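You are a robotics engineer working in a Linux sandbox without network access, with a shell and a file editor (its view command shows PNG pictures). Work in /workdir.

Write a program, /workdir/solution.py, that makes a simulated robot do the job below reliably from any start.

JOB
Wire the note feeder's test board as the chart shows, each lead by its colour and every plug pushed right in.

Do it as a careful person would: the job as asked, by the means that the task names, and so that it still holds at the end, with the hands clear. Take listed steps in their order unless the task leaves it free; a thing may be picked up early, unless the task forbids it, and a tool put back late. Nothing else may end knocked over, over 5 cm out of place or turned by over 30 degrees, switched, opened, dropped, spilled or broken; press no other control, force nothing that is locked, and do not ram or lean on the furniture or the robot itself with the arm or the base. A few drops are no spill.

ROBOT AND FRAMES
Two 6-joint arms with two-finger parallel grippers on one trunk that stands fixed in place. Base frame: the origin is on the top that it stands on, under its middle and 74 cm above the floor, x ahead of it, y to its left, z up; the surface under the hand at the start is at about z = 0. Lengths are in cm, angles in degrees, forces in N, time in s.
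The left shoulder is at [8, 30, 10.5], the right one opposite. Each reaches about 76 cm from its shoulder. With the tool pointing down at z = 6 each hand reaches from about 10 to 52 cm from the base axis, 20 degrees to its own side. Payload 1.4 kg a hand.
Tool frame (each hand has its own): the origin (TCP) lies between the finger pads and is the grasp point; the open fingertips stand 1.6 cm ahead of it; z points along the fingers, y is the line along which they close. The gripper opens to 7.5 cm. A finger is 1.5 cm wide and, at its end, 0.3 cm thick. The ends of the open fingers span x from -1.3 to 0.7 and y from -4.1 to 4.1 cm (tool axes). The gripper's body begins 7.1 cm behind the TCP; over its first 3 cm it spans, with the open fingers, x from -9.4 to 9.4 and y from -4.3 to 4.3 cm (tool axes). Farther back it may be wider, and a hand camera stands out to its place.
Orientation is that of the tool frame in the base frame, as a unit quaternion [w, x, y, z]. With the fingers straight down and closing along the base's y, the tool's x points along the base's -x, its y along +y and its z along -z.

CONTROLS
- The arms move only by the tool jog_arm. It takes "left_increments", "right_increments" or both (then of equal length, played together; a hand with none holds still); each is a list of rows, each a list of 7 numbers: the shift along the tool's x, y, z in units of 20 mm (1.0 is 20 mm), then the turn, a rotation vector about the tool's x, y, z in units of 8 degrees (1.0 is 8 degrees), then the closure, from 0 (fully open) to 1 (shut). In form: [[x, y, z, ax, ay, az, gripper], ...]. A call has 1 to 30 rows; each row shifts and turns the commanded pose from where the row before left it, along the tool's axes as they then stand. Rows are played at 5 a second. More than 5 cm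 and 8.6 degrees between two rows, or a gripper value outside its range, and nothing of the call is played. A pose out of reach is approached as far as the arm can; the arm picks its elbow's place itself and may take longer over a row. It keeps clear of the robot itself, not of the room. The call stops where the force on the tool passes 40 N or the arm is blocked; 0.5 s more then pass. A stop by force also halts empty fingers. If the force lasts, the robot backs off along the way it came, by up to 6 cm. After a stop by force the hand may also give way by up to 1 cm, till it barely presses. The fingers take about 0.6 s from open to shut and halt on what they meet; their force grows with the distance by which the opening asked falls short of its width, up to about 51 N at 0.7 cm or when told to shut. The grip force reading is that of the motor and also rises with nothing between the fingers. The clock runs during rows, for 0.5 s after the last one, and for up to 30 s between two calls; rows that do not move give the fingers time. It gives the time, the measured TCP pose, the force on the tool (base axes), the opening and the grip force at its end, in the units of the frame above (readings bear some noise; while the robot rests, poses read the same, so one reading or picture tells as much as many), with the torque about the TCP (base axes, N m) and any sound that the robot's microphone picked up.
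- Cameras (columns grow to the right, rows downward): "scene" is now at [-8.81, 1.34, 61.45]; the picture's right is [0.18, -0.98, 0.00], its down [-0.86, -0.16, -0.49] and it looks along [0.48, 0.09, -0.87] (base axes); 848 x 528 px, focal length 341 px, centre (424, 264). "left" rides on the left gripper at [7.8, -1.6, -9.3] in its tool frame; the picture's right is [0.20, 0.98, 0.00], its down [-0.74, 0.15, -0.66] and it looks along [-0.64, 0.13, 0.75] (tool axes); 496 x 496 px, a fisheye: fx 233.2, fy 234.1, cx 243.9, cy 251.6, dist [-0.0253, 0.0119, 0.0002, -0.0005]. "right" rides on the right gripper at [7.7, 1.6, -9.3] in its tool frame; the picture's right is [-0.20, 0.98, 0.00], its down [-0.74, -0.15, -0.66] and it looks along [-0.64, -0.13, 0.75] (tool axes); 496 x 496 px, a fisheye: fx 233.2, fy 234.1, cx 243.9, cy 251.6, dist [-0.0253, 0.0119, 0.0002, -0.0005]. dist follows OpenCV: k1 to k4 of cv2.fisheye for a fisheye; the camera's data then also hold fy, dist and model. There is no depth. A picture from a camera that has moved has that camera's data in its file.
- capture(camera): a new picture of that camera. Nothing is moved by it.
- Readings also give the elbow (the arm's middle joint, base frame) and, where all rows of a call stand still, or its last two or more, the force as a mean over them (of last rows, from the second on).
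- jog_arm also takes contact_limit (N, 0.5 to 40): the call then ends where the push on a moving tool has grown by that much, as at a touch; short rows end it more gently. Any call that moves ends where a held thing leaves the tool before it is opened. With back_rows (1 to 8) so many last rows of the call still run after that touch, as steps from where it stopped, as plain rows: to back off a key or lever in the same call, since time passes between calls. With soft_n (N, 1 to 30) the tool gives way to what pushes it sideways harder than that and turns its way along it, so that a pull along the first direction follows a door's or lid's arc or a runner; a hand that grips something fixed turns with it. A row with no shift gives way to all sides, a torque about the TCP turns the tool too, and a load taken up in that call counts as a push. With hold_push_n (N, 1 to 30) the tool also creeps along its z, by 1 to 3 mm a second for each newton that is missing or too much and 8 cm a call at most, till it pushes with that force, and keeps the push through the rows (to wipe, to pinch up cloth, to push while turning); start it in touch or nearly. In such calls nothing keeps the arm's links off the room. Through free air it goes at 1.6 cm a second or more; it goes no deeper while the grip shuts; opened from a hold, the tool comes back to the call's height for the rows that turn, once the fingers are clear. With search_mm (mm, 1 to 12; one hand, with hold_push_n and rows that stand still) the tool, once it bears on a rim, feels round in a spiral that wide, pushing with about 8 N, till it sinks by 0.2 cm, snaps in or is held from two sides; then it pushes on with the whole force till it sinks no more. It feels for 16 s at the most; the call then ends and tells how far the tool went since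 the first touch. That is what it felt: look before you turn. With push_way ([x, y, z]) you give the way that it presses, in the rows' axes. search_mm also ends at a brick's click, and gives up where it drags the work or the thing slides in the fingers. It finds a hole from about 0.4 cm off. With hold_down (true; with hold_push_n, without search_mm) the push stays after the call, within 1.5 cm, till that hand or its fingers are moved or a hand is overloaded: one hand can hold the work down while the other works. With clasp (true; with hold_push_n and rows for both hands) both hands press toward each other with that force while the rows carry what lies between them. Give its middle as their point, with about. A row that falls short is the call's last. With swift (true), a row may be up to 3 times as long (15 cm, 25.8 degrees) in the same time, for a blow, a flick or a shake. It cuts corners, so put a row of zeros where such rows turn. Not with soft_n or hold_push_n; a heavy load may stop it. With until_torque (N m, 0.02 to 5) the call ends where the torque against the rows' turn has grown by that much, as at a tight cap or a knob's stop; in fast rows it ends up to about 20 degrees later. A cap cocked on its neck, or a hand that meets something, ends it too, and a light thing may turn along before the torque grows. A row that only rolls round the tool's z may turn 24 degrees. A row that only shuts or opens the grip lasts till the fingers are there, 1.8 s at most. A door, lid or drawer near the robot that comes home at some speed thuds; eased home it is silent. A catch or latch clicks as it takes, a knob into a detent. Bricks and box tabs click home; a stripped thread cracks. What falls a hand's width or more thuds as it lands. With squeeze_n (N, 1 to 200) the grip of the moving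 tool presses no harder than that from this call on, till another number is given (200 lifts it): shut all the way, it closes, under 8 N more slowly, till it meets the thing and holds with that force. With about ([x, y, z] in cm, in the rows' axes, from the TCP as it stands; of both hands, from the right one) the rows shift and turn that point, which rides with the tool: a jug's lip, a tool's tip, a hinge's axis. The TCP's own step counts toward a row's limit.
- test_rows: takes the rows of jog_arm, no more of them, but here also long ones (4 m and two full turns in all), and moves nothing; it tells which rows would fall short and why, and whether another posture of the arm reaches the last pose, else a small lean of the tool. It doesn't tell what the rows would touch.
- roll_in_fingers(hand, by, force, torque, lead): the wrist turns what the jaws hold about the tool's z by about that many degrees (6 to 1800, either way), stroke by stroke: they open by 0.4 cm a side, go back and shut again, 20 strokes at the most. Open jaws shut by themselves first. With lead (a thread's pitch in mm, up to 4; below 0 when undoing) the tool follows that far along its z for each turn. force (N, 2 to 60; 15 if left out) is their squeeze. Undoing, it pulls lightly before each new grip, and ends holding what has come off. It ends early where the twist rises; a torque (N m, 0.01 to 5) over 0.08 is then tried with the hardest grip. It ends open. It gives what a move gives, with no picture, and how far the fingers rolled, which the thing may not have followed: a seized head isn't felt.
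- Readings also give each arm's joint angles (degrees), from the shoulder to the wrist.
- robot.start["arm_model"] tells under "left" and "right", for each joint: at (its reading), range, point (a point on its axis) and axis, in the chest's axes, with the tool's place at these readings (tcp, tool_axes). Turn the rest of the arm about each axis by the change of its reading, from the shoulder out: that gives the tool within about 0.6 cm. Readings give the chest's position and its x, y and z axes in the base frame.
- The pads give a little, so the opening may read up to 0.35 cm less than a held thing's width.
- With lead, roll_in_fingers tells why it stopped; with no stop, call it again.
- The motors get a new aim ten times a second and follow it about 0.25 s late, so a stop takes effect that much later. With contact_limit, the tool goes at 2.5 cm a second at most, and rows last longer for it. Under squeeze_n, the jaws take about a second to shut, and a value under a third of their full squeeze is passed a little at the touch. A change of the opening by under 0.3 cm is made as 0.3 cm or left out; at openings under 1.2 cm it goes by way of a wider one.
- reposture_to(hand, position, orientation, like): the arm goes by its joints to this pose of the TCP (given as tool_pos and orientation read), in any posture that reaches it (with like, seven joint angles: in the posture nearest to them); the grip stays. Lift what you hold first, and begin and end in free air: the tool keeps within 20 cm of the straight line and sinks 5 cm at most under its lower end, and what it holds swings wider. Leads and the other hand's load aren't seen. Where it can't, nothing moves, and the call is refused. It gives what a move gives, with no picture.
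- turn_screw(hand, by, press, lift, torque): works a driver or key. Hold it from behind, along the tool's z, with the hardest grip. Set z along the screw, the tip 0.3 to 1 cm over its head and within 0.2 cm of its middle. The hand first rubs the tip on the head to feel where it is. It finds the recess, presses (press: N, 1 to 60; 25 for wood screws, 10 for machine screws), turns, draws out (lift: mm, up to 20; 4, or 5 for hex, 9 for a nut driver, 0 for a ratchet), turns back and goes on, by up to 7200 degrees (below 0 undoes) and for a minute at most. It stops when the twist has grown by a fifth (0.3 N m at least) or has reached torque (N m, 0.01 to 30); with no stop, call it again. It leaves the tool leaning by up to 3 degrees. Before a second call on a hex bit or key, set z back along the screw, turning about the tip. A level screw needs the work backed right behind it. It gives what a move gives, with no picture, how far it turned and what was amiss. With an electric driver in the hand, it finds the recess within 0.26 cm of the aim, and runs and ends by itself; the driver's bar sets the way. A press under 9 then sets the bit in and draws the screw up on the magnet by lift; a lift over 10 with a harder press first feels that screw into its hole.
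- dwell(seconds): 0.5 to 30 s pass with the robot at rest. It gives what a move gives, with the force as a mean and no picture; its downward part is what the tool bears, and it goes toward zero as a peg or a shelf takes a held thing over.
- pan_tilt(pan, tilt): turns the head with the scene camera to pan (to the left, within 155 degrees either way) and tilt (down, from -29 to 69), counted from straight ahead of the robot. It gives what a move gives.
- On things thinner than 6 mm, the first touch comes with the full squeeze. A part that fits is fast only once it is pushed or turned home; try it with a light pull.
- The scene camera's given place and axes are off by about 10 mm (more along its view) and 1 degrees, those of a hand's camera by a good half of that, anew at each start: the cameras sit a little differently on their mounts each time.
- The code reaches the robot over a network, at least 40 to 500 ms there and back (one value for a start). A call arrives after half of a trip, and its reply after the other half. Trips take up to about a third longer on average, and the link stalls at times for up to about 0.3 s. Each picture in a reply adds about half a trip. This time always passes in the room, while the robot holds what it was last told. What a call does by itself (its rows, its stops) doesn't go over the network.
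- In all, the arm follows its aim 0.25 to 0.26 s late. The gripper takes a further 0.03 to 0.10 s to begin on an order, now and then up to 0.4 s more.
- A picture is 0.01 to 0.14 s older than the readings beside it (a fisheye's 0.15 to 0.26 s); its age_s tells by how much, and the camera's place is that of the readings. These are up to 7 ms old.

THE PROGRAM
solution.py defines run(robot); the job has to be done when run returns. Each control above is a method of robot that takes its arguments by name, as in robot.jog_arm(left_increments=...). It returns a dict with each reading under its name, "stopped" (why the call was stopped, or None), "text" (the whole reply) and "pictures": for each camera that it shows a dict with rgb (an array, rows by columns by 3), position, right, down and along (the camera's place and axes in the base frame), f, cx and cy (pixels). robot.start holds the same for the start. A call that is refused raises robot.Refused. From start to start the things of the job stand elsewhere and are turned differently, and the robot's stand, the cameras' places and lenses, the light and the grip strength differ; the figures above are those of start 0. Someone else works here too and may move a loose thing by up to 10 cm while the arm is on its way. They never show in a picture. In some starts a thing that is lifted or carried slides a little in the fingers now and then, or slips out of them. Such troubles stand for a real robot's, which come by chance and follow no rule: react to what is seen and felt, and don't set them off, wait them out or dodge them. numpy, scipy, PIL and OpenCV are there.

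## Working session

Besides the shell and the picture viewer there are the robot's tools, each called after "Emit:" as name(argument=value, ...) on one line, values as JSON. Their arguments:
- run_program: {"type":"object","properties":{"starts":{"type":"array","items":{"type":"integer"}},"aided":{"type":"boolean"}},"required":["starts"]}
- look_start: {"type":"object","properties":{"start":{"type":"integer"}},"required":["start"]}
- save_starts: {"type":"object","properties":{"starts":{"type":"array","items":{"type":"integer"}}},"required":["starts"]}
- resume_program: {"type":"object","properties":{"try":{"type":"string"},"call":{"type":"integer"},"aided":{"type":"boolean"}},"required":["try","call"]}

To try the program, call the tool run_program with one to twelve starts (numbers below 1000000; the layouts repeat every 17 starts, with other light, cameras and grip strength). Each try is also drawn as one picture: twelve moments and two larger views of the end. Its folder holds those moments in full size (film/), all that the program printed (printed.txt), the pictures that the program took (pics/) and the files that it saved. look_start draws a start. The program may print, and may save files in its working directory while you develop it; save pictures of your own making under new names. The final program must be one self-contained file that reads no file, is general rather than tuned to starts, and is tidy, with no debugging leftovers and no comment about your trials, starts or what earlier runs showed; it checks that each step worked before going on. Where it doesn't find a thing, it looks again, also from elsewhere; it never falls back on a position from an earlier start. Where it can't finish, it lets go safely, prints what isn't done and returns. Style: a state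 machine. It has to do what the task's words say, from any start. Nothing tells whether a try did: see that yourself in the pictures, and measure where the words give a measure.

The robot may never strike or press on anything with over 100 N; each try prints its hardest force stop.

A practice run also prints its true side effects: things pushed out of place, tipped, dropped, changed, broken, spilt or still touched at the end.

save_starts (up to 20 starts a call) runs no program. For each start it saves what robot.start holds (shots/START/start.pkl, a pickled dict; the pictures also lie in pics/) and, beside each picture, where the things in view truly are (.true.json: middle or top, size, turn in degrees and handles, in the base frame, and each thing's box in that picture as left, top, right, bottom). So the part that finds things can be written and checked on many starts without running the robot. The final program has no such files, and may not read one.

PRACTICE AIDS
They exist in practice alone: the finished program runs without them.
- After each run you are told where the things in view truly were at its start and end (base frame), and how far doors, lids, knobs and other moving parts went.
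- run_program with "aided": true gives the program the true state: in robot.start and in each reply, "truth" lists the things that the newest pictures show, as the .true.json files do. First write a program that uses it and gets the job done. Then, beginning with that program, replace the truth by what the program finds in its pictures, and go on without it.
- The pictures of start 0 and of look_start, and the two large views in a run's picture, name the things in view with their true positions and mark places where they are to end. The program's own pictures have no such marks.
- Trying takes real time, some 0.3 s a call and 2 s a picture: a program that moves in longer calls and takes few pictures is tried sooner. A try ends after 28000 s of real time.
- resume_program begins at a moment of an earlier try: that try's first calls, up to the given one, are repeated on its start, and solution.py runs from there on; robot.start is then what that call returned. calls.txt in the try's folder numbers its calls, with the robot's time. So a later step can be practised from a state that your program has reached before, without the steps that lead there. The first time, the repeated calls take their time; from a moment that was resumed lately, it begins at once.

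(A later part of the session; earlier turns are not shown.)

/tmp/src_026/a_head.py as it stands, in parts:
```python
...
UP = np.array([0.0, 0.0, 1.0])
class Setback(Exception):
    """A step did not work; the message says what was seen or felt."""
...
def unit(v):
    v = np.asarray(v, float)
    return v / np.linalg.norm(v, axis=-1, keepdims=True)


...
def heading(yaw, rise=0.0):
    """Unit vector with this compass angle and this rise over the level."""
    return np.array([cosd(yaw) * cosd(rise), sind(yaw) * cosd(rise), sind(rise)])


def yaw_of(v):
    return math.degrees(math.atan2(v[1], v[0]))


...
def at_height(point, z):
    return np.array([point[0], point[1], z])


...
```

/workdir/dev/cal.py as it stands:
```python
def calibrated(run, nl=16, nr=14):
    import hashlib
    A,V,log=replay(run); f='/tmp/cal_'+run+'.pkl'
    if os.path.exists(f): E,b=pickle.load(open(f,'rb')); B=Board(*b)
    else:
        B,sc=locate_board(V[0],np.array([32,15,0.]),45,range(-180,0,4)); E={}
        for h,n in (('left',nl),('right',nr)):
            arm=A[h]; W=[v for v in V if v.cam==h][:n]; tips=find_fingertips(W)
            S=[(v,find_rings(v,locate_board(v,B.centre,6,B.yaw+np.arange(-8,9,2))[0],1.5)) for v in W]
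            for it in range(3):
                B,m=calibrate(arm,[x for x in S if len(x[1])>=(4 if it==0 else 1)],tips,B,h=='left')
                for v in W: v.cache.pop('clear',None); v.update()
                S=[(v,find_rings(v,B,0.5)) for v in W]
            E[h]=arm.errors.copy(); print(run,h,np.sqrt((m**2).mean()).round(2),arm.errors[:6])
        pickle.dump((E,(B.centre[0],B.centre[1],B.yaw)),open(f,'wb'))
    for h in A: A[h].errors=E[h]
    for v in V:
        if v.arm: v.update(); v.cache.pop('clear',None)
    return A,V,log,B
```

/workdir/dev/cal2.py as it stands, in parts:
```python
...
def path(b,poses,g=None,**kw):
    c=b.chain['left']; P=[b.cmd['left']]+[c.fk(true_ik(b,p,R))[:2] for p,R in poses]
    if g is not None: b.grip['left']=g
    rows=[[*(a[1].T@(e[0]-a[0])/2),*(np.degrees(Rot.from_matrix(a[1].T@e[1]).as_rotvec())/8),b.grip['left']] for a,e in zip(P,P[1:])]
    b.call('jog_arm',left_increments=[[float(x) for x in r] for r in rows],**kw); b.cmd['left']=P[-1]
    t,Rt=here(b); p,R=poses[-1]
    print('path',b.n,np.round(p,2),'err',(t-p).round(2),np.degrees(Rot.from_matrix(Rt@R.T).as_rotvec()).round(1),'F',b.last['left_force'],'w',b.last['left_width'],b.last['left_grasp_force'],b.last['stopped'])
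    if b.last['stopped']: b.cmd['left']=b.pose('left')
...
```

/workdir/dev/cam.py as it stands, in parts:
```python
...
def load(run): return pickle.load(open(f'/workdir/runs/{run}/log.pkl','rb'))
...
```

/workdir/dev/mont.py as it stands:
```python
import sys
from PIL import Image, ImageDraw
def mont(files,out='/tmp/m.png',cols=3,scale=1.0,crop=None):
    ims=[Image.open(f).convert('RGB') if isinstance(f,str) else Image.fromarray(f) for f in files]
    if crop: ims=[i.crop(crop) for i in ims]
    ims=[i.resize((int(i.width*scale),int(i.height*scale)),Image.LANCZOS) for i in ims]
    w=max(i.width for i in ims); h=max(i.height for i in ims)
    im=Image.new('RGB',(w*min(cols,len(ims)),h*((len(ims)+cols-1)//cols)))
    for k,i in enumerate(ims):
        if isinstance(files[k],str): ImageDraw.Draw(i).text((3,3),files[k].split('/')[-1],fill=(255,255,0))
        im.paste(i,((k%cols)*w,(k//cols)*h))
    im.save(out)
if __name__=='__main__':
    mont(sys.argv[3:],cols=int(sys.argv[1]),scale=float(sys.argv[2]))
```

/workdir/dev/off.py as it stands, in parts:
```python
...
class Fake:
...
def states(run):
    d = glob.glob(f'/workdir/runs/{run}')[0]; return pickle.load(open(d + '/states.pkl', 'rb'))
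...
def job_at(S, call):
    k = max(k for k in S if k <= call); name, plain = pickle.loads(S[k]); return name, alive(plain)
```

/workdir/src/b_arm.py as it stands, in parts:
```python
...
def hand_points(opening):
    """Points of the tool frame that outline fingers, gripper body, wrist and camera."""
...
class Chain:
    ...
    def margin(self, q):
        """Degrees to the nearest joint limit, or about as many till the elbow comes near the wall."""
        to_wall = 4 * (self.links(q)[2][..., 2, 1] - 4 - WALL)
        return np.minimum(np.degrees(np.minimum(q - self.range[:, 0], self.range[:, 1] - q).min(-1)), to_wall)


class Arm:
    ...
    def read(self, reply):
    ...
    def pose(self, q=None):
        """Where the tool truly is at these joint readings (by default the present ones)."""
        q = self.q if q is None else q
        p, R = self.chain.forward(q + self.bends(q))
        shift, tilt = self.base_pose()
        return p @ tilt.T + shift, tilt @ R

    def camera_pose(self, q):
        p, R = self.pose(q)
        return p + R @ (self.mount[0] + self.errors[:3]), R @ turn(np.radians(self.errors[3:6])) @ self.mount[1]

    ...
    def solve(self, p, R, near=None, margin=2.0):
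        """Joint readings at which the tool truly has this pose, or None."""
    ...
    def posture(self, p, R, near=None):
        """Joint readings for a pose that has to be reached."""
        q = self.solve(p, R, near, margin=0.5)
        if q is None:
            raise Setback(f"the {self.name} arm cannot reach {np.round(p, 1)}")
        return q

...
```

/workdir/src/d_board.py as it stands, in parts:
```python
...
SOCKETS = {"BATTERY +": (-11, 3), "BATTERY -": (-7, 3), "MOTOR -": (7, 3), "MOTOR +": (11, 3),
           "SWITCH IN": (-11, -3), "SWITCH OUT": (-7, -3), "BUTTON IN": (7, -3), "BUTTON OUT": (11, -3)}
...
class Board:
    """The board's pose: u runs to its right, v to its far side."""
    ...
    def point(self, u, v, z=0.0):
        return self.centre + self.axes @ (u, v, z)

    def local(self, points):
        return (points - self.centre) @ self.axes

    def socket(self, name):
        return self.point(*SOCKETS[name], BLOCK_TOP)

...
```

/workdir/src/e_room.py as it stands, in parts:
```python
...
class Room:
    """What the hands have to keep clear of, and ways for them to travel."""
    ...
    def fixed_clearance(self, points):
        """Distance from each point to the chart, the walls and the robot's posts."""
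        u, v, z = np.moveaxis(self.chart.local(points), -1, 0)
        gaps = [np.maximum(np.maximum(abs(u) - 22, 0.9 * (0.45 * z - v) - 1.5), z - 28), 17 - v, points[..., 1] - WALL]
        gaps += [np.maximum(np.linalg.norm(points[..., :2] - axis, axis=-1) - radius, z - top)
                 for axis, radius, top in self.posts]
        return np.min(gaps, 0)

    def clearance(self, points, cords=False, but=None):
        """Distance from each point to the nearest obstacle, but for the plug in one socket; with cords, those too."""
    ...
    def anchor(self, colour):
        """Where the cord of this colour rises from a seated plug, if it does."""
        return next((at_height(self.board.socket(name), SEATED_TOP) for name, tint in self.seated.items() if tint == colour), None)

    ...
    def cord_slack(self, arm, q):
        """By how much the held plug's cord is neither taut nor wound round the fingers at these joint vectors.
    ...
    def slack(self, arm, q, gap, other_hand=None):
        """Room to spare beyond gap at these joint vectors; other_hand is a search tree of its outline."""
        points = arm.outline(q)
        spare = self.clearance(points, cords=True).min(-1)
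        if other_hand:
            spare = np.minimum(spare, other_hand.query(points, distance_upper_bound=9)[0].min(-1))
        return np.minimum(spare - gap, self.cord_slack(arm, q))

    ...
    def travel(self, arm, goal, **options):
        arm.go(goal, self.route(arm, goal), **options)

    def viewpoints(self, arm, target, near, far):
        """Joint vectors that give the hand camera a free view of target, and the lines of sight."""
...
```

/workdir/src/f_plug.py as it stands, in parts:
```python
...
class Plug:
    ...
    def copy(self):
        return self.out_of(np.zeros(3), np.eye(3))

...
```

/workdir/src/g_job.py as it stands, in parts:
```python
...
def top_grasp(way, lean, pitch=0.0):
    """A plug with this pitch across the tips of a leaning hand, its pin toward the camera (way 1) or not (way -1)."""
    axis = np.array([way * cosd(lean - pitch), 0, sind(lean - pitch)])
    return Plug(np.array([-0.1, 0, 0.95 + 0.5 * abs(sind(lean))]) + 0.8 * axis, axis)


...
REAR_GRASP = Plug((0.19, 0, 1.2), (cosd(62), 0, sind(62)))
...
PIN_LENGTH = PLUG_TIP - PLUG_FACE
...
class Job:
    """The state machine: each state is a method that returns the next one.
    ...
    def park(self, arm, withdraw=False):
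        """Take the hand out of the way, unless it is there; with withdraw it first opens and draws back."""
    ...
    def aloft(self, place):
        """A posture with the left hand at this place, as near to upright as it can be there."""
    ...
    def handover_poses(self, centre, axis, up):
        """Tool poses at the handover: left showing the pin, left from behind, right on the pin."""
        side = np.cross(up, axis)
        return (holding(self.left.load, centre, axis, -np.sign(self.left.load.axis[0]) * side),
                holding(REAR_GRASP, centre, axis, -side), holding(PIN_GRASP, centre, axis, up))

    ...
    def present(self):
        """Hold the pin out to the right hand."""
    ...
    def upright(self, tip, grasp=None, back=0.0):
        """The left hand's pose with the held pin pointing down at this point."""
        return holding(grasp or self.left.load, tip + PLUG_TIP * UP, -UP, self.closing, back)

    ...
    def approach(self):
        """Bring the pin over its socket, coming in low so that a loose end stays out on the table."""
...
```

```bash
cd /workdir && cat dev/harness.py dev/off.py dev/build.sh dev/ev.py; ls dev runs 2>/dev/null | head -100
```

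```text
# ---- development harness
import pickle, time as _time, base64, zlib, traceback
class Logged:
    def __init__(s, robot):
        s._r = robot; s.start = robot.start; s.Refused = robot.Refused; s.log = []; s.n = 0; s.clock = 0; s.truth = []; s.keep('start', {}, robot.start)
    def keep(s, name, kw, r):
        s.last = r; s.clock = r.get('time', s.clock)
        for p in r.get('pictures', {}).values(): p['tag'] = s.n
        if r.get('pictures'): s.truth = r.get('truth', [])
        r = dict(r); r.pop('text', None)
        if r.get('stopped'): note('!! stopped', r['stopped'])
        if any('reach' in k for k in r): note('!! reach', [k for k in r if 'reach' in k])
        if 'pictures' in r: r['pictures'] = {c: {k: v for k, v in p.items() if k != 'rgb'} for c, p in r['pictures'].items()}
        s.log.append((name, kw, r))
    def __getattr__(s, name):
        if name.startswith('__'): raise AttributeError(name)
        def call(**kw):
            r = getattr(s._r, name)(**kw); s.n += 1; s.keep(name, kw, r)
            return r
        return call
    def save(s): pickle.dump(s.log, open('log.pkl', 'wb')); pickle.dump(_fits, open('fits.pkl', 'wb')); pickle.dump(_states, open('states.pkl', 'wb'))
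def truth(r, name): return [t for t in r.get('truth', []) if name in t['name']]
_notes = open('notes.txt', 'w'); _fits = []; _states = {}; _tb = {}
def note(*a):
    with np.printoptions(suppress=True, precision=2, linewidth=200): print(*[round(float(x), 2) if isinstance(x, (float, np.floating)) else x for x in a], file=_notes, flush=True)
def keep_fit(view, belief, fit, screens, colour, seen):
    _fits.append((view.tag, colour, view.p, view.R, belief.centre, belief.axis, belief.doubt.copy(), fit.centre, fit.axis, list(screens), seen))
def _true_board(job):
    for t in job.robot.truth:
        if 'board' in t['name']: _tb['b'] = Board(*t['centre'][:2], t['yaw'])
    if 'b' not in _tb:
        for t in truth(job.robot.start, 'board'): _tb['b'] = Board(*t['centre'][:2], t['yaw'])
    return _tb.get('b')
def true_plug(job, plug):
    """belief minus truth, in the board's axes"""
    T = [np.array(t['centre']) for t in job.robot.truth if t['name'] == job.colour + ' plug']; B = _true_board(job)
    if not T or B is None: return None
    return min((job.room.board.local(plug.at(0.15)) - B.local(t) for t in T), key=np.linalg.norm)
def true_tip(job):
    T = [t for t in job.robot.truth if t['name'] == job.colour + ' plug']; B = _true_board(job)
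    if not T or B is None: return None
    t = min(T, key=lambda t: math.dist(t['centre'], B.socket(job.socket)))
    return B.local(np.array(t['centre'])) - (*SOCKETS[job.socket], 7.2), t.get('tilt')
def _plain(x):
    if isinstance(x, Logged): return ('$robot',)
    if hasattr(x, '__self__') and isinstance(x.__self__, Job): return ('$method', x.__name__)
    if isinstance(x, (Arm, Chain, Board, Room, Plug, Job)): return ('$' + type(x).__name__, {k: _plain(v) for k, v in vars(x).items() if k != 'survey'})
    if isinstance(x, dict): return {k: _plain(v) for k, v in x.items()}
    if isinstance(x, (list, tuple)): return type(x)(_plain(v) for v in x)
    return x
def _alive(x, robot):
    if isinstance(x, tuple) and x and isinstance(x[0], str) and x[0].startswith('$'):
        if x[0] == '$robot': return robot
        if x[0] == '$method': return x
        o = object.__new__(globals()[x[0][1:]]); vars(o).update({k: _alive(v, robot) for k, v in x[1].items()}); return o
    if isinstance(x, dict): return {k: _alive(v, robot) for k, v in x.items()}
    if isinstance(x, (list, tuple)): return type(x)(_alive(v, robot) for v in x)
    return x
class _Enough(Exception): pass
LIMIT = 99; RESUME = None
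def checkpoint(job, state):
    _states[job.robot.n] = pickle.dumps((state.__name__, _plain(job)))
    if job.room and len(job.home) >= LIMIT: raise _Enough
def run(robot):
    r = Logged(robot)
    try:
        if RESUME:
            name, plain = pickle.loads(zlib.decompress(base64.b64decode(RESUME[min(RESUME, key=lambda t: abs(t - robot.start['time']))]))); job = _alive(plain, r); job.survey = getattr(job, name)
            if getattr(job, 'again', None): job.again = getattr(job, job.again[1])
            for k, v in DEFAULTS.items(): vars(job).setdefault(k, v)
        else: job = Job(r)
        job.run()
    except _Enough: pass
    except Exception: note(traceback.format_exc()); raise
    finally: r.save()
DEFAULTS = {}
def keep_cand(*a): pass
"""offline helpers: load sources and logs"""
import glob, pickle, os, sys, json
from PIL import Image, ImageDraw
for _f in sorted(glob.glob('/workdir/src/[a-z]_*.py')): exec(compile(open(_f).read(), _f, 'exec'))
from mont import mont
def note(*a): pass
def keep_fit(*a): pass
def keep_cand(*a): pass
np.set_printoptions(suppress=True, linewidth=170, precision=2)
def truth(r, name): return [t for t in r.get('truth', []) if name in t['name']]
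def loadlog(run):
    d = glob.glob(f'/workdir/runs/{run}')[0]
    log = pickle.load(open(d + '/log.pkl', 'rb'))
    files = {c: sorted(glob.glob(f'{d}/pics/*_{c}.png'), key=lambda f: int(os.path.basename(f).split('_')[0])) for c in ('left', 'right', 'scene')}
    for c in files:
        P = [r['pictures'][c] for n, kw, r in log if c in r.get('pictures', {})]
        assert len(P) <= len(files[c]), (c, len(P), len(files[c]))
        for p, f in zip(P, files[c][len(files[c]) - len(P):]):
            if 'rgb' not in p: p['rgb'] = cv2.imread(f)[..., ::-1].copy()
    return log
class Fake:
    def __init__(s, start): s.start = start
def replay(run):
    log = loadlog(run); rob = Fake(log[0][2]); A = {h: Arm(rob, h) for h in ('left', 'right')}; V = []
    for i, (n, kw, r) in enumerate(log):
        if 'left_tool_pos' in r:
            for a in A.values(): a.read(r)
        if n == 'capture':
            c = kw['camera']; v = View(r['pictures'][c], A.get(c)); v.cam = c; v.truth = r.get('truth', []); v.call = i; v.raw = r['pictures'][c]; V.append(v)
    return A, V, log
def show(a, g=0.8): return ((np.asarray(a) / 255.) ** g * 255).astype(np.uint8)
def draw(v, plugs, size=110, zoom=4, g=0.7, centre=None, img=None):
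    c = v.project(plugs[0].centre if centre is None else centre).round().astype(int); h = size // 2
    src = show(v.rgb, g) if img is None else np.repeat(np.uint8(img * 255)[..., None], 3, 2)
    pad = cv2.copyMakeBorder(src, 300, 300, 300, 300, cv2.BORDER_CONSTANT); c = np.clip(c, -200, 700)
    im = cv2.resize(pad[c[1] + 300 - h:c[1] + 300 + h, c[0] + 300 - h:c[0] + 300 + h], None, fx=zoom, fy=zoom, interpolation=cv2.INTER_CUBIC)
    for P, col in zip(plugs, [(0, 255, 0), (255, 0, 255), (0, 255, 255), (255, 255, 255)] * 3):
        pts = outline(v, np.r_[P.centre, P.axis][None])[0][0]; ok = getattr(P, 'seen', np.ones(len(pts), bool))
        for x, o in zip((v.project(pts) - c + h + 0.5) * zoom - 0.5, ok): cv2.circle(im, tuple(x.round().astype(int)), 1, col if o else (90, 90, 255), -1)
    return np.ascontiguousarray(np.rot90(im, 2))
import zlib
def states(run):
    d = glob.glob(f'/workdir/runs/{run}')[0]; return pickle.load(open(d + '/states.pkl', 'rb'))
def posed(run):
    """views of a state-machine run with that run's last calibration"""
    A, V, log = replay(run); S = states(run); name, plain = pickle.loads(S[max(S)]); j = plain[1]
    for h in A: A[h].errors = j[h][1]['errors']
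    b = j['room'][1]['board'][1]; B = Board(*b['centre'][:2], b['yaw'])
    for v in V:
        v.tag = v.call
        if v.arm: v.update(); v.cache.pop('clear', None)
    t = truth(log[0][2], 'board'); TB = Board(*t[0]['centre'][:2], t[0]['yaw']) if t else None
    return A, V, log, B, TB
def alive(x):
    if isinstance(x, tuple) and x and isinstance(x[0], str) and x[0].startswith('$'):
        if x[0] in ('$robot', '$method'): return x
        o = object.__new__(globals()[x[0][1:]]); vars(o).update({k: alive(v) for k, v in x[1].items()}); return o
    if isinstance(x, dict): return {k: alive(v) for k, v in x.items()}
    if isinstance(x, (list, tuple)): return type(x)(alive(v) for v in x)
    return x
def job_at(S, call):
    k = max(k for k in S if k <= call); name, plain = pickle.loads(S[k]); return name, alive(plain)
#!/bin/bash
# build.sh clean : the program alone;  build.sh [python lines...] : with the development harness
cd /workdir
if [ "$1" = clean ]; then cat src/[a-z]_*.py | grep -v '#D$' > solution.py; else cat src/[a-z]_*.py dev/harness.py > solution.py; for l in "$@"; do echo "$l" >> solution.py; done; fi
python3 -c "import ast;ast.parse(open('/workdir/solution.py').read())"
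"""ev.py run [from to]: compact story of a run"""
import sys,re
L=open(f'/workdir/runs/{sys.argv[1]}/notes.txt').read().split('\n'); lo,hi=(int(sys.argv[2]),int(sys.argv[3])) if len(sys.argv)>2 else (0,99999)
out='';call=0
for l in L:
    if l.startswith('STATE'):
        w=l.split(); call=int(w[w.index('call')+1])
        if lo<=call<=hi: out+=('\n' if w[1] in('find','inspect') else '')+f' {w[1]}@{call}'+(f'({w[2]})' if w[1]=='pick' else f'({w[3]} {w[4]})' if w[1] in('insert','check') else '')
    elif lo<=call<=hi:
        if l.startswith('SETBACK'): out+=' [!'+l.split(' ',2)[2][:60]+']'
        elif l.startswith('!!'): out+=' {'+l[3:130]+'}'
        elif l.strip().startswith('peck'): out+='.'
        elif l.strip().startswith('swing'): out+='~'
        elif l.strip().startswith('look_over'): out+='o'
        elif l.strip().startswith('clamped'): out+='c'
print(out)
dev:
b1.py
b2.py
b3.py
build.sh
cal.py
cal2.py
cal_s2.pkl
cam.py
chk.py
e1.py
e10.py
e11.py
e12.py
e13.py
e14.py
e2.py
e3.py
e4.py
e5.py
e6.py
e7.py
e8.py
e9.py
edit.py
ev.py
f1.py
f2.py
f3.py
fits.py
g1.py
g2.py
g_job_old.txt
harness.py
kin1.py
kin2.py
lib0.py
lint.py
model2.py
mont.py
off.py
pv.py
res.py
seats.py
show.py
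t0.py
t1.py
t10.py
t11.py
t12.py
t13.py
t14.py
t15.py
t16.py
t17.py
t18.py
t19.py
t2.py
t20.py
t21.py
t22.py
t23.py
t24.py
t25.py
t26.py
t27.py
t28.py
t3.py
t30.py
t31.py
t32.py
t33.py
t34.py
t35.py
t36.py
t37.py
t38.py
t39.py
t4.py
t40.py
t5.py
t6.py
t7.py
t8.py
t9.py
x1.py

runs:
002_start2
003_start2
004_start2
005_start2
006_start2
007_start2
008_start2
009_start2
010_start2
011_start2
012_start2
013_start2
```

```bash
cd /workdir && cat dev/t12.py | head -50; ls shots/0 shots/0/pics; python3 -c "
import json;d=json.load(open('shots/0/pics/000_scene.true.json'));print(type(d));
for t in (d if isinstance(d,list) else d.values()): print(t)" | cut -c1-220
```

```text
exec(open('/workdir/dev/off.py').read()); exec(open('/workdir/dev/cal.py').read())
import time
for s in (0,2,8):
    A,V,log,B=calibrated(f'019_start{s}'); J=Job(Fake(log[0][2])); J.left,J.right=A['left'],A['right']; J.room=room=Room(B,read_chart(V[0])[1],A.values()); J.wiring=read_chart(V[0])[0]
    room.travel=lambda arm,q,**k:print('   travel',np.degrees(q).round())
    J.colour='red'
    for leash in (None,'BUTTON IN','MOTOR -','SWITCH IN','BATTERY +'):
      for way in (-1,1):
        J.left.load=top_grasp(way,0); room.seated={leash:'red'} if leash else {}
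        if leash in('SWITCH IN','BATTERY +'): room.seated.update({n:'x' for n in SOCKETS if abs(SOCKETS[n][0])==7})
        room.leash=leash and (at_height(B.socket(leash), SEATED_TOP + 1), CORD_LENGTH - 6.5)
        t=time.time()
        try: J.present(); print(s,leash,way,B.local(J.station[0]),round(yaw_of(J.station[1])),J.station[2],round(time.time()-t,1),np.degrees(J.right.solve(*J.handover_poses(*J.station)[2])).round())
        except Setback as e: print(s,leash,way,e,time.time()-t)
shots/0:
pics
start.pkl

shots/0/pics:
000_left.json
000_left.png
000_left.true.json
000_right.json
000_right.png
000_right.true.json
000_scene.json
000_scene.png
000_scene.true.json
<class 'dict'>
0.0
[{'name': 'red lead', 'centre': [20.0, -0.1, 0.3], 'corners': [[14.1, -0.1, 0.2], [15.3, -3.4, 0.2], [27.6, -0.2, 0.6], [26.4, 3.7, 0.6]], 'top_z': 0.6, 'box': [446, 255, 479, 321]}, {'name': 'red plug', 'centre': [28.6,
```

```bash
cd /workdir && python3 -c "
import json;d=json.load(open('shots/0/pics/000_scene.true.json'));print(d.keys());
for t in d['things'] if 'things' in d else list(d.values())[1]: print({k:v for k,v in t.items() if k not in('corners','box')})" | cut -c1-200
```

```text
dict_keys(['time_s', 'things'])
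{'name': 'red lead', 'centre': [20.0, -0.1, 0.3], 'top_z': 0.6}
{'name': 'red plug', 'centre': [28.6, 4.3, 0.6], 'size': [1.2, 1.2, 5.0], 'yaw': 99.0, 'tilt': 90, 'foot_top_z': [0.0, 1.3]}
{'name': 'red plug', 'centre': [29.8, 0.5, 0.6], 'size': [1.2, 1.2, 5.0], 'yaw': 79.0, 'tilt': 90, 'foot_top_z': [0.0, 1.2]}
{'name': 'yellow lead', 'centre': [24.0, -5.8, 0.3], 'top_z': 0.6}
{'name': 'yellow plug', 'centre': [33.4, -3.3, 0.6], 'size': [1.2, 1.2, 5.0], 'yaw': 76.0, 'tilt': 90, 'foot_top_z': [0.0, 1.2]}
{'name': 'yellow plug', 'centre': [33.5, -7.3, 0.6], 'size': [1.2, 1.2, 5.0], 'yaw': -80.0, 'tilt': 90, 'foot_top_z': [0.0, 1.3]}
{'name': 'blue lead', 'centre': [38.6, 50.1, 0.3], 'top_z': 0.6}
{'name': 'blue plug', 'centre': [38.3, 59.9, 0.6], 'size': [1.2, 1.2, 5.0], 'yaw': 156.0, 'tilt': 90, 'foot_top_z': [0.0, 1.2]}
{'name': 'blue plug', 'centre': [42.3, 59.1, 0.6], 'size': [1.2, 1.2, 5.0], 'yaw': -2.0, 'tilt': 90, 'foot_top_z': [0.0, 1.3]}
{'name': 'black lead', 'centre': [18.3, -19.7, 0.3], 'top_z': 0.6}
{'name': 'black plug', 'centre': [25.5, -13.2, 0.6], 'size': [1.2, 1.2, 5.0], 'yaw': 109.0, 'tilt': 90, 'foot_top_z': [0.0, 1.2]}
{'name': 'black plug', 'centre': [27.6, -16.6, 0.6], 'size': [1.2, 1.2, 5.0], 'yaw': -48.0, 'tilt': 90, 'foot_top_z': [0.0, 1.2]}
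{'name': 'wiring chart', 'centre': [54.0, 24.4, 13.3], 'size': [42.0, 19.3, 26.5], 'yaw': -91.0, 'tilt': 0, 'foot_top_z': [0.0, 26.5]}
{'name': 'test board', 'centre': [24.2, 28.9, 3.0], 'size': [36.0, 21.0, 6.0], 'yaw': -91.0, 'tilt': 0, 'foot_top_z': [0.0, 6.0]}
```

```bash
cd /workdir && cat > dev/plan1.py <<'EOF'
"""offline planner test: python3 dev/plan1.py VORDER starts..."""
exec(open('/workdir/dev/off.py').read())
import time
VORDER=int(sys.argv[1])
WIRING={'red':['BATTERY +','SWITCH IN'],'yellow':['SWITCH OUT','BUTTON IN'],'blue':['MOTOR +','BUTTON OUT'],'black':['BATTERY -','MOTOR -']}
def setup(s):
    start=pickle.load(open(f'/workdir/shots/{s}/start.pkl','rb')); J=Job(Fake(start)); J.robot.Refused=KeyError
    T=json.load(open(f'/workdir/shots/{s}/pics/000_scene.true.json'))['things']
    b=[t for t in T if 'board' in t['name']][0]; B=Board(*b['centre'][:2],b['yaw'])
    C=Board(*B.point(0,CH)[:2],B.yaw)
    J.room=Room(B,C,(J.left,J.right)); J.wiring=WIRING; J.T=T
    for a in (J.left,J.right):
        def go(q,via=(),a=a,**k):
            a.path=[a.q,*via,q]; a.q=a.reading=a.aim=q
        a.go=go; a.opening=2.4
    return J
CH=21.0
if __name__=='__main__':
  for s in sys.argv[2:]:
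    J=setup(s); room=J.room; B=room.board; L,Rr=J.left,J.right
    print('start',s,B.centre[:2],B.yaw)
    J.todo=['red','yellow','yellow','black','black','blue','red','blue']
    while J.todo:
        J.colour=J.todo[0]; room.leash=room.anchor(J.colour); J.trailing=None if room.leash is not None else B.point(30,0); out=f'  {J.colour:6}'; t=time.time()
        try:
            L.load=None; Rr.load=None; J.park(Rr); L.load=top_grasp(-1,8)
            L.q=J.aloft(B.point(24,3,8) if room.leash is None else at_height(room.leash+15*unit(B.point(24,3)-room.leash),14))
            nxt=J.present()
            if nxt!=J.clamp: raise Setback('no station')
            ps=J.handover_poses(*J.station); out+=f' st {B.local(J.station[0]).round()} x{J.station[0][0]:.0f} yaw{yaw_of(J.station[1]):.0f} m '
            out+=' '.join(f'{a.chain.margin(a.solve(*p)):.0f}' for a,p in zip((L,L,Rr),ps))
            room.travel(Rr,Rr.posture(ps[2][0]-8*ps[2][1][:,2],ps[2][1])); out+=f' r{len(Rr.path)-2}'
            L.load=REAR_GRASP.copy(); L.q=L.solve(*ps[1]); J.park(Rr); out+=f' r{len(Rr.path)-2}'
            out+=f' slack {room.cord_slack(L,L.q):.1f}'
            J.approach(); path=np.vstack([np.linspace(a,b,20) for a,b in zip(L.path,L.path[1:])])
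            out+=f' | {J.socket:10} side {(yaw_of(np.cross(UP,J.closing))-B.yaw+180)%360-180:.0f} via{len(L.path)-2} m{L.chain.margin(L.q):.0f} cord {room.cord_slack(L,path).min():.1f} turn {np.degrees(np.abs(L.path[-1]-L.path[0])).round()}'
            J.hole=B.socket(J.socket); room.seated[J.socket]=J.todo.pop(0); L.load=None
            P,S=room.viewpoints(L,J.hole,17,24); out+=f' views {(S[:,2]>-0.8).sum()}'
        except Setback as e:
            out+=f' !! {e}'
            free=[n for n in WIRING[J.colour] if n not in room.seated]; room.seated[max(free,key=lambda n:(SOCKETS[n][0],VORDER*SOCKETS[n][1]))]=J.todo.pop(0)
        print(out,f'{time.time()-t:.1f}s')
EOF
python3 - <<'EOF'
exec(open('/workdir/dev/off.py').read())
for r in ('026_start0','026_start2','026_start5','026_start8'):
    S=states(r); n,j=job_at(S,99999); print(j.room.board.local(j.room.chart.centre), j.room.chart.yaw-j.room.board.yaw)
EOF
time python3 dev/plan1.py 1 0 2 5 8
```

```text
start 0 [24.2 28.9] -91.0
  red    st [28.  6. 20.] x30 yaw-103 m 45 15 17 r0 r0 slack inf | BATTERY +  side 1 via0 m19 cord inf turn [20.  6.  4. 11.  4. 21.] views 5 0.4s
  yellow st [27.  6. 20.] x29 yaw-104 m 49 19 15 r0 r0 slack inf | BUTTON IN  side -179 via0 m13 cord inf turn [35. 11.  6. 20.  9. 36.] views 4 0.3s
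  yellow st [17.  2. 19.] x26 yaw-99 m 36 20 21 r0 r0 slack 7.9 !! no free way for the left arm 0.5s
  black  st [26.  6. 21.] x30 yaw-105 m 41 22 14 r0 r0 slack inf | MOTOR -    side -169 via1 m21 cord inf turn [29.  9.  6. 15.  9. 30.] views 3 0.4s
  black  st [24.  6. 20.] x30 yaw-105 m 48 26 20 r0 r0 slack 3.2 !! no free way for the left arm 0.8s
  blue   st [26.  6. 20.] x30 yaw-101 m 46 16 20 r0 r0 slack inf | MOTOR +    side -149 via0 m33 cord inf turn [19. 10.  7.  7.  8. 18.] views 4 0.4s
  red    st [ 4.  8. 22.] x32 yaw-59 m 31 26 20 r1 r1 slack 2.9 !! no free way for the left arm 1.8s
  blue   st [23.  8. 20.] x32 yaw-105 m 49 24 22 r0 r0 slack 6.2 | BUTTON OUT side -69 via2 m17 cord 3.4 turn [39. 19.  6. 57. 91. 17.] views 0 0.5s
start 2 [30.6 32.2] -97.0
  red    st [27.  4. 20.] x32 yaw-104 m 55 26 20 r0 r0 slack inf | BATTERY +  side 7 via0 m21 cord inf turn [14.  8.  9.  6.  3. 15.] views 18 0.4s
  yellow st [27.  2. 20.] x29 yaw-100 m 43 20 22 r0 r0 slack inf | BUTTON IN  side -153 via0 m20 cord inf turn [36.  3.  1. 15. 11. 36.] views 2 0.3s
  yellow st [22.  4. 19.] x32 yaw-96 m 45 25 20 r0 r0 slack 4.0 !! no free way for the left arm 0.9s
  black  st [27.  4. 20.] x31 yaw-103 m 51 25 23 r0 r0 slack inf | MOTOR -    side -163 via1 m19 cord inf turn [28.  1.  0. 13.  6. 30.] views 3 0.4s
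  black  st [18.  1. 21.] x30 yaw-95 m 36 20 28 r0 r0 slack 6.0 !! no free way for the left arm 1.1s
  blue   st [27.  2. 20.] x29 yaw-104 m 46 26 20 r0 r0 slack inf | MOTOR +    side -153 via0 m28 cord inf turn [19.  3.  2.  8.  6. 19.] views 8 0.4s
  red    st [ 4.  8. 22.] x38 yaw-58 m 43 24 17 r2 r2 slack 3.1 | SWITCH IN  side -93 via1 m32 cord 0.3 turn [  8.   9.  23.  48.  40. 137.] views 4 1.9s
  blue   st [22.  4. 22.] x32 yaw-98 m 40 23 28 r0 r0 slack 6.2 | BUTTON OUT side -63 via2 m27 cord 2.1 turn [28. 12.  4. 35. 87. 34.] views 0 0.9s
start 5 [24.9 32.5] -94.0
  red    st [27.  3. 20.] x26 yaw-100 m 40 19 16 r0 r0 slack inf | BATTERY +  side 14 via0 m18 cord inf turn [16.  9.  8.  8.  3. 17.] views 6 0.4s
  yellow st [24.  3. 20.] x26 yaw-97 m 37 25 22 r0 r0 slack inf | BUTTON IN  side -176 via0 m6 cord inf turn [42.  3.  1. 22.  8. 45.] views 3 0.3s
  yellow st [19.  4. 20.] x28 yaw-90 m 34 23 24 r0 r0 slack 5.1 !! no free way for the left arm 0.7s
  black  st [24.  5. 19.] x28 yaw-103 m 46 24 21 r0 r0 slack inf | MOTOR -    side -166 via1 m16 cord inf turn [33.  3.  1. 16.  8. 35.] views 1 0.4s
  black  st [23.  9. 19.] x32 yaw-96 m 53 26 19 r0 r0 slack 3.5 !! no free way for the left arm 1.2s
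  blue   st [27.  5. 21.] x28 yaw-103 m 47 23 13 r0 r0 slack inf | MOTOR +    side -156 via0 m26 cord inf turn [22.  5.  3. 10.  8. 22.] views 1 0.5s
  red    st [ 4.  7. 22.] x32 yaw-58 m 34 21 21 r2 r2 slack 3.0 !! no free way for the left arm 1.5s
  blue   st [22.  7. 19.] x30 yaw-109 m 48 18 22 r0 r0 slack 7.3 | BUTTON OUT side -56 via2 m14 cord 3.1 turn [38. 27.  3. 32. 97. 11.] views 0 0.7s
start 8 [33.  29.2] -96.0
  red    st [27.  4. 20.] x34 yaw-104 m 58 22 19 r0 r0 slack inf | BATTERY +  side 6 via0 m17 cord inf turn [14.  6.  7.  6.  2. 16.] views 11 0.4s
  yellow st [26.  4. 19.] x34 yaw-100 m 47 18 17 r0 r0 slack inf | BUTTON IN  side -164 via0 m21 cord inf turn [29.  5.  3. 14.  8. 31.] views 4 0.3s
  yellow st [22.  4. 19.] x35 yaw-94 m 50 19 18 r0 r0 slack 3.9 !! no free way for the left arm 0.9s
  black  st [27.  4. 20.] x34 yaw-103 m 54 21 21 r0 r0 slack inf | MOTOR -    side -164 via1 m22 cord inf turn [24.  4.  3. 11.  6. 25.] views 7 0.4s
  black  st [21.  0. 21.] x31 yaw-97 m 41 26 26 r0 r0 slack 4.7 | BATTERY -  side -154 via2 m12 cord 0.9 turn [ 26.  24.  39.  61.  34. 180.] views 1 1.0s
  blue   st [25.  1. 21.] x32 yaw-101 m 40 20 24 r0 r0 slack inf | MOTOR +    side -154 via0 m31 cord inf turn [16.  5.  4.  6.  6. 16.] views 8 0.4s
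  red    st [ 5.  8. 21.] x40 yaw-65 m 46 22 19 r1 r1 slack 2.6 !! no free way for the left arm 3.2s
  blue   st [23.  9. 19.] x40 yaw-100 m 48 26 20 r0 r0 slack 6.6 | BUTTON OUT side -94 via2 m37 cord 2.2 turn [19. 29.  7. 37. 71. 73.] views 4 0.8sTraceback (most recent call last):
  File "<stdin>", line 1, in <module>
  File "<string>", line 5, in <module>
ModuleNotFoundError: No module named 'mont'

real	0m24.770s
user	0m24.675s
sys	0m0.288s
```

```bash
cd /workdir && cat > dev/plan2.py <<'EOF'
import sys; sys.argv=['x','1']; __name__='x'
exec(open('/workdir/dev/plan1.py').read())
for r in ('026_start0','026_start5'):
    S=states(r); n,j=job_at(S,99999); print(j.room.board.local(j.room.chart.centre), j.room.chart.yaw-j.room.board.yaw)
for s in (0,8):
  J=setup(s); room=J.room; B=room.board; L=J.left; print(np.degrees(L.chain.range).T)
  for col,sock,seated in (('yellow','SWITCH OUT',{'BATTERY +':'red','BUTTON IN':'yellow'}),('red','SWITCH IN',{'BATTERY +':'red','BUTTON IN':'yellow','SWITCH OUT':'yellow','BATTERY -':'black','MOTOR -':'black'})):
    room.seated=seated; J.colour=col; room.leash=room.anchor(col); J.trailing=None; J.socket=sock; hole=B.socket(sock)
    L.load=top_grasp(-1,8); L.q=J.aloft(at_height(room.leash+15*unit(B.point(24,3)-room.leash),14)); J.present(); ps=J.handover_poses(*J.station)
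    L.load=REAR_GRASP.copy(); L.q=L.solve(*ps[1]); print(s,col,'station q',np.degrees(L.q).round())
    for yaw in range(-210,40,20):
        J.closing=np.cross(heading(yaw+B.yaw),UP); deep=L.solve(*J.upright(hole-1.4*UP),margin=-20); high=L.solve(*J.upright(hole+4*UP),margin=-20)
        if deep is None or high is None: continue
        p,R=L.pose(deep); pts=p+hand_points(2.4)@R.T; sight=np.linspace(hole,L.camera_pose(deep)[0]+PIN_LENGTH*UP,20)[3:]
        print('   ',yaw,np.degrees(deep).round(),f'm {L.chain.margin(deep):.0f} {L.chain.margin(high):.0f} gap {room.clearance(pts,but=sock).min():.1f} fixed {room.fixed_clearance(pts).min():.1f} sight {room.clearance(sight,but=sock).min():.1f} cord {room.cord_slack(L,high):.1f} path {room.cord_slack(L,np.linspace(L.q,high,20)).min():.1f} slack {room.slack(L,high,2.5):.1f}')
EOF
python3 dev/plan2.py
```

```text
[ 3.37 22.35  0.  ] 1.3822964807748406
[-0.62 20.72  0.  ] 0.18961554662155322
[[-148.  -88.    2.  -88.    2. -118.]
 [ 173.  118.  175.   88.  178.  118.]]
0 yellow station q [ 10. -24. 145.   9.  30.  94.]
    -190 [ -32.  -11.  127.   83.   70. -137.] m -19 -19 gap 0.7 fixed 3.5 sight 1.3 cord 7.0 path -8.0 slack -1.9
    -170 [ -35.  -16.  131.   78.   65. -119.] m -1 -3 gap 0.7 fixed 4.8 sight 1.3 cord 7.0 path -7.5 slack -1.2
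    -150 [-36. -23. 134.  72.  62. -98.] m 16 4 gap 0.7 fixed 4.7 sight 1.3 cord 7.0 path -7.2 slack -1.4
    -130 [-36. -30. 138.  64.  63. -75.] m 24 12 gap 0.7 fixed 3.4 sight 1.1 cord 7.0 path -7.7 slack -1.5
    -110 [-34. -37. 142.  57.  67. -51.] m 31 19 gap 0.7 fixed 1.1 sight 1.0 cord 7.0 path -8.1 slack -1.4
    -90 [-29. -42. 145.  52.  76. -27.] m 30 24 gap -3.2 fixed -3.2 sight -1.2 cord 7.0 path -8.5 slack -5.7
    -70 [-22. -45. 146.  51.  89.  -3.] m 29 27 gap -4.2 fixed -4.2 sight -2.1 cord 7.0 path -8.6 slack -6.0
    -50 [-15. -43. 145.  52. 101.  21.] m 30 25 gap -4.0 fixed -4.0 sight 0.7 cord 0.7 path -9.2 slack -6.0
    -30 [-10. -38. 143.  56. 111.  46.] m 32 20 gap 0.3 fixed 0.3 sight 1.3 cord -6.1 path -10.7 slack -6.1
    -10 [ -7. -32. 139.  63. 117.  70.] m 25 13 gap 0.7 fixed 2.8 sight 1.3 cord -12.4 path -12.8 slack -12.4
    10 [ -6. -24. 135.  70. 118.  93.] m 18 5 gap 0.7 fixed 4.5 sight 1.3 cord -12.4 path -12.4 slack -12.4
    30 [ -7. -17. 131.  77. 116. 114.] m 4 -2 gap 0.7 fixed 4.8 sight 1.3 cord -6.1 path -6.1 slack -6.1
0 red station q [-36. -16. 129.  50.  22.  66.]
    -170 [ -44.   -9.  125.   80.   67. -128.] m -10 -10 gap 0.7 fixed 5.8 sight 1.3 cord 6.0 path 4.6 slack -2.8
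    -150 [ -46.  -14.  129.   74.   63. -109.] m 9 2 gap 0.7 fixed 6.7 sight 1.3 cord 7.2 path 4.6 slack -3.0
    -130 [-47. -21. 134.  66.  62. -87.] m 22 9 gap 0.7 fixed 6.0 sight 1.3 cord 7.5 path 4.6 slack -3.2
    -110 [-45. -28. 138.  58.  64. -64.] m 30 18 gap 0.7 fixed 3.9 sight 1.1 cord 6.7 path 4.6 slack -3.2
    -90 [-42. -35. 142.  51.  71. -40.] m 33 25 gap 0.6 fixed 0.6 sight 1.0 cord 5.0 path 4.6 slack -3.2
    -70 [-37. -39. 144.  47.  82. -16.] m 31 29 gap -2.5 fixed -2.5 sight -0.2 cord 6.7 path 4.1 slack -5.0
    -50 [-31. -39. 144.  47.  94.   7.] m 31 30 gap -2.3 fixed -2.3 sight 0.5 cord 7.5 path 4.0 slack -4.8
    -30 [-25. -36. 143.  49. 105.  30.] m 32 27 gap -1.0 fixed -1.0 sight 0.6 cord 7.2 path 4.3 slack -3.5
    -10 [-21. -31. 139.  55. 113.  54.] m 33 21 gap 0.7 fixed 2.9 sight -0.3 cord 5.9 path 4.6 slack -2.8
    10 [-19. -24. 135.  63. 118.  78.] m 25 13 gap 0.7 fixed 5.3 sight 0.5 cord 3.9 path 3.9 slack -2.8
    30 [-19. -17. 131.  71. 118. 101.] m 17 5 gap 0.5 fixed 6.7 sight 1.2 cord 1.2 path 1.2 slack -3.1
[[-148.  -88.    2.  -88.    2. -118.]
 [ 173.  118.  175.   88.  178.  118.]]
8 yellow station q [  9.  -4. 127.  15.  25.  84.]
    -190 [ -22.    8.  109.   81.   68. -132.] m -14 -14 gap 0.7 fixed 12.6 sight 1.3 cord 7.0 path -6.3 slack -1.9
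    -170 [ -24.    3.  114.   73.   64. -112.] m 6 2 gap 0.7 fixed 13.8 sight 1.3 cord 7.0 path -5.5 slack -1.2
    -150 [-24.  -3. 119.  64.  62. -90.] m 24 12 gap 0.7 fixed 13.6 sight 1.3 cord 7.0 path -5.8 slack -1.4
    -130 [-24. -10. 125.  53.  64. -67.] m 35 22 gap 0.7 fixed 11.6 sight 1.1 cord 7.0 path -6.2 slack -1.5
    -110 [-22. -15. 130.  45.  70. -44.] m 43 31 gap 0.7 fixed 8.0 sight 1.0 cord 7.0 path -7.0 slack -1.4
    -90 [-19. -19. 134.  39.  79. -22.] m 41 36 gap 0.7 fixed 5.1 sight 1.0 cord 7.0 path -6.7 slack -0.9
    -70 [-15. -20. 135.  37.  90.  -1.] m 40 39 gap 0.7 fixed 5.0 sight 1.1 cord 7.0 path -6.9 slack -0.7
    -50 [-11. -19. 134.  39. 101.  21.] m 41 37 gap 0.7 fixed 5.0 sight 1.3 cord 0.7 path -7.8 slack -1.1
    -30 [ -8. -15. 131.  44. 110.  43.] m 44 31 gap 0.7 fixed 7.8 sight 1.3 cord -6.1 path -9.6 slack -6.1
    -10 [ -6. -10. 126.  53. 116.  66.] m 35 23 gap 0.7 fixed 11.4 sight 1.3 cord -12.4 path -12.4 slack -12.4
    10 [ -5.  -4. 120.  63. 118.  89.] m 25 13 gap 0.7 fixed 13.5 sight 1.3 cord -12.4 path -12.4 slack -12.4
    30 [ -5.   2. 114.  73. 117. 111.] m 7 3 gap 0.7 fixed 13.9 sight 1.3 cord -6.1 path -6.1 slack -6.1
8 red station q [-29. -22. 135.  33.  21.  72.]
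    -170 [ -31.    8.  108.   77.   65. -120.] m -2 -2 gap 0.7 fixed 14.9 sight 1.3 cord 6.0 path 2.7 slack -2.8
    -150 [-32.   3. 113.  67.  62. -99.] m 19 8 gap 0.7 fixed 15.6 sight 1.3 cord 7.2 path 2.7 slack -3.0
    -130 [-31.  -4. 120.  57.  63. -76.] m 31 19 gap 0.7 fixed 14.3 sight 1.3 cord 7.5 path 2.7 slack -3.2
    -110 [-30.  -9. 125.  47.  67. -53.] m 41 29 gap 0.7 fixed 11.2 sight 1.1 cord 6.7 path 2.7 slack -3.2
    -90 [-28. -14. 130.  39.  75. -30.] m 45 36 gap 0.7 fixed 7.5 sight 1.0 cord 5.0 path 2.7 slack -3.2
    -70 [-24. -16. 132.  36.  85.  -9.] m 43 39 gap 0.7 fixed 6.4 sight 1.1 cord 6.7 path 2.7 slack -3.4
    -50 [-20. -16. 132.  36.  96.  12.] m 43 39 gap 0.4 fixed 6.4 sight 1.3 cord 7.5 path 2.7 slack -3.3
    -30 [-17. -13. 129.  40. 106.  34.] m 46 35 gap 0.5 fixed 7.9 sight 0.6 cord 7.2 path 2.7 slack -3.1
    -10 [-15.  -9. 125.  48. 114.  56.] m 40 27 gap 0.7 fixed 11.8 sight -0.3 cord 6.0 path 2.7 slack -2.8
    10 [-14.  -3. 119.  58. 118.  79.] m 30 17 gap 0.7 fixed 14.5 sight 0.5 cord 3.9 path 2.7 slack -2.8
    30 [-14.   4. 113.  69. 118. 102.] m 16 7 gap 0.5 fixed 15.6 sight 1.2 cord 1.2 path 1.2 slack -3.1
```

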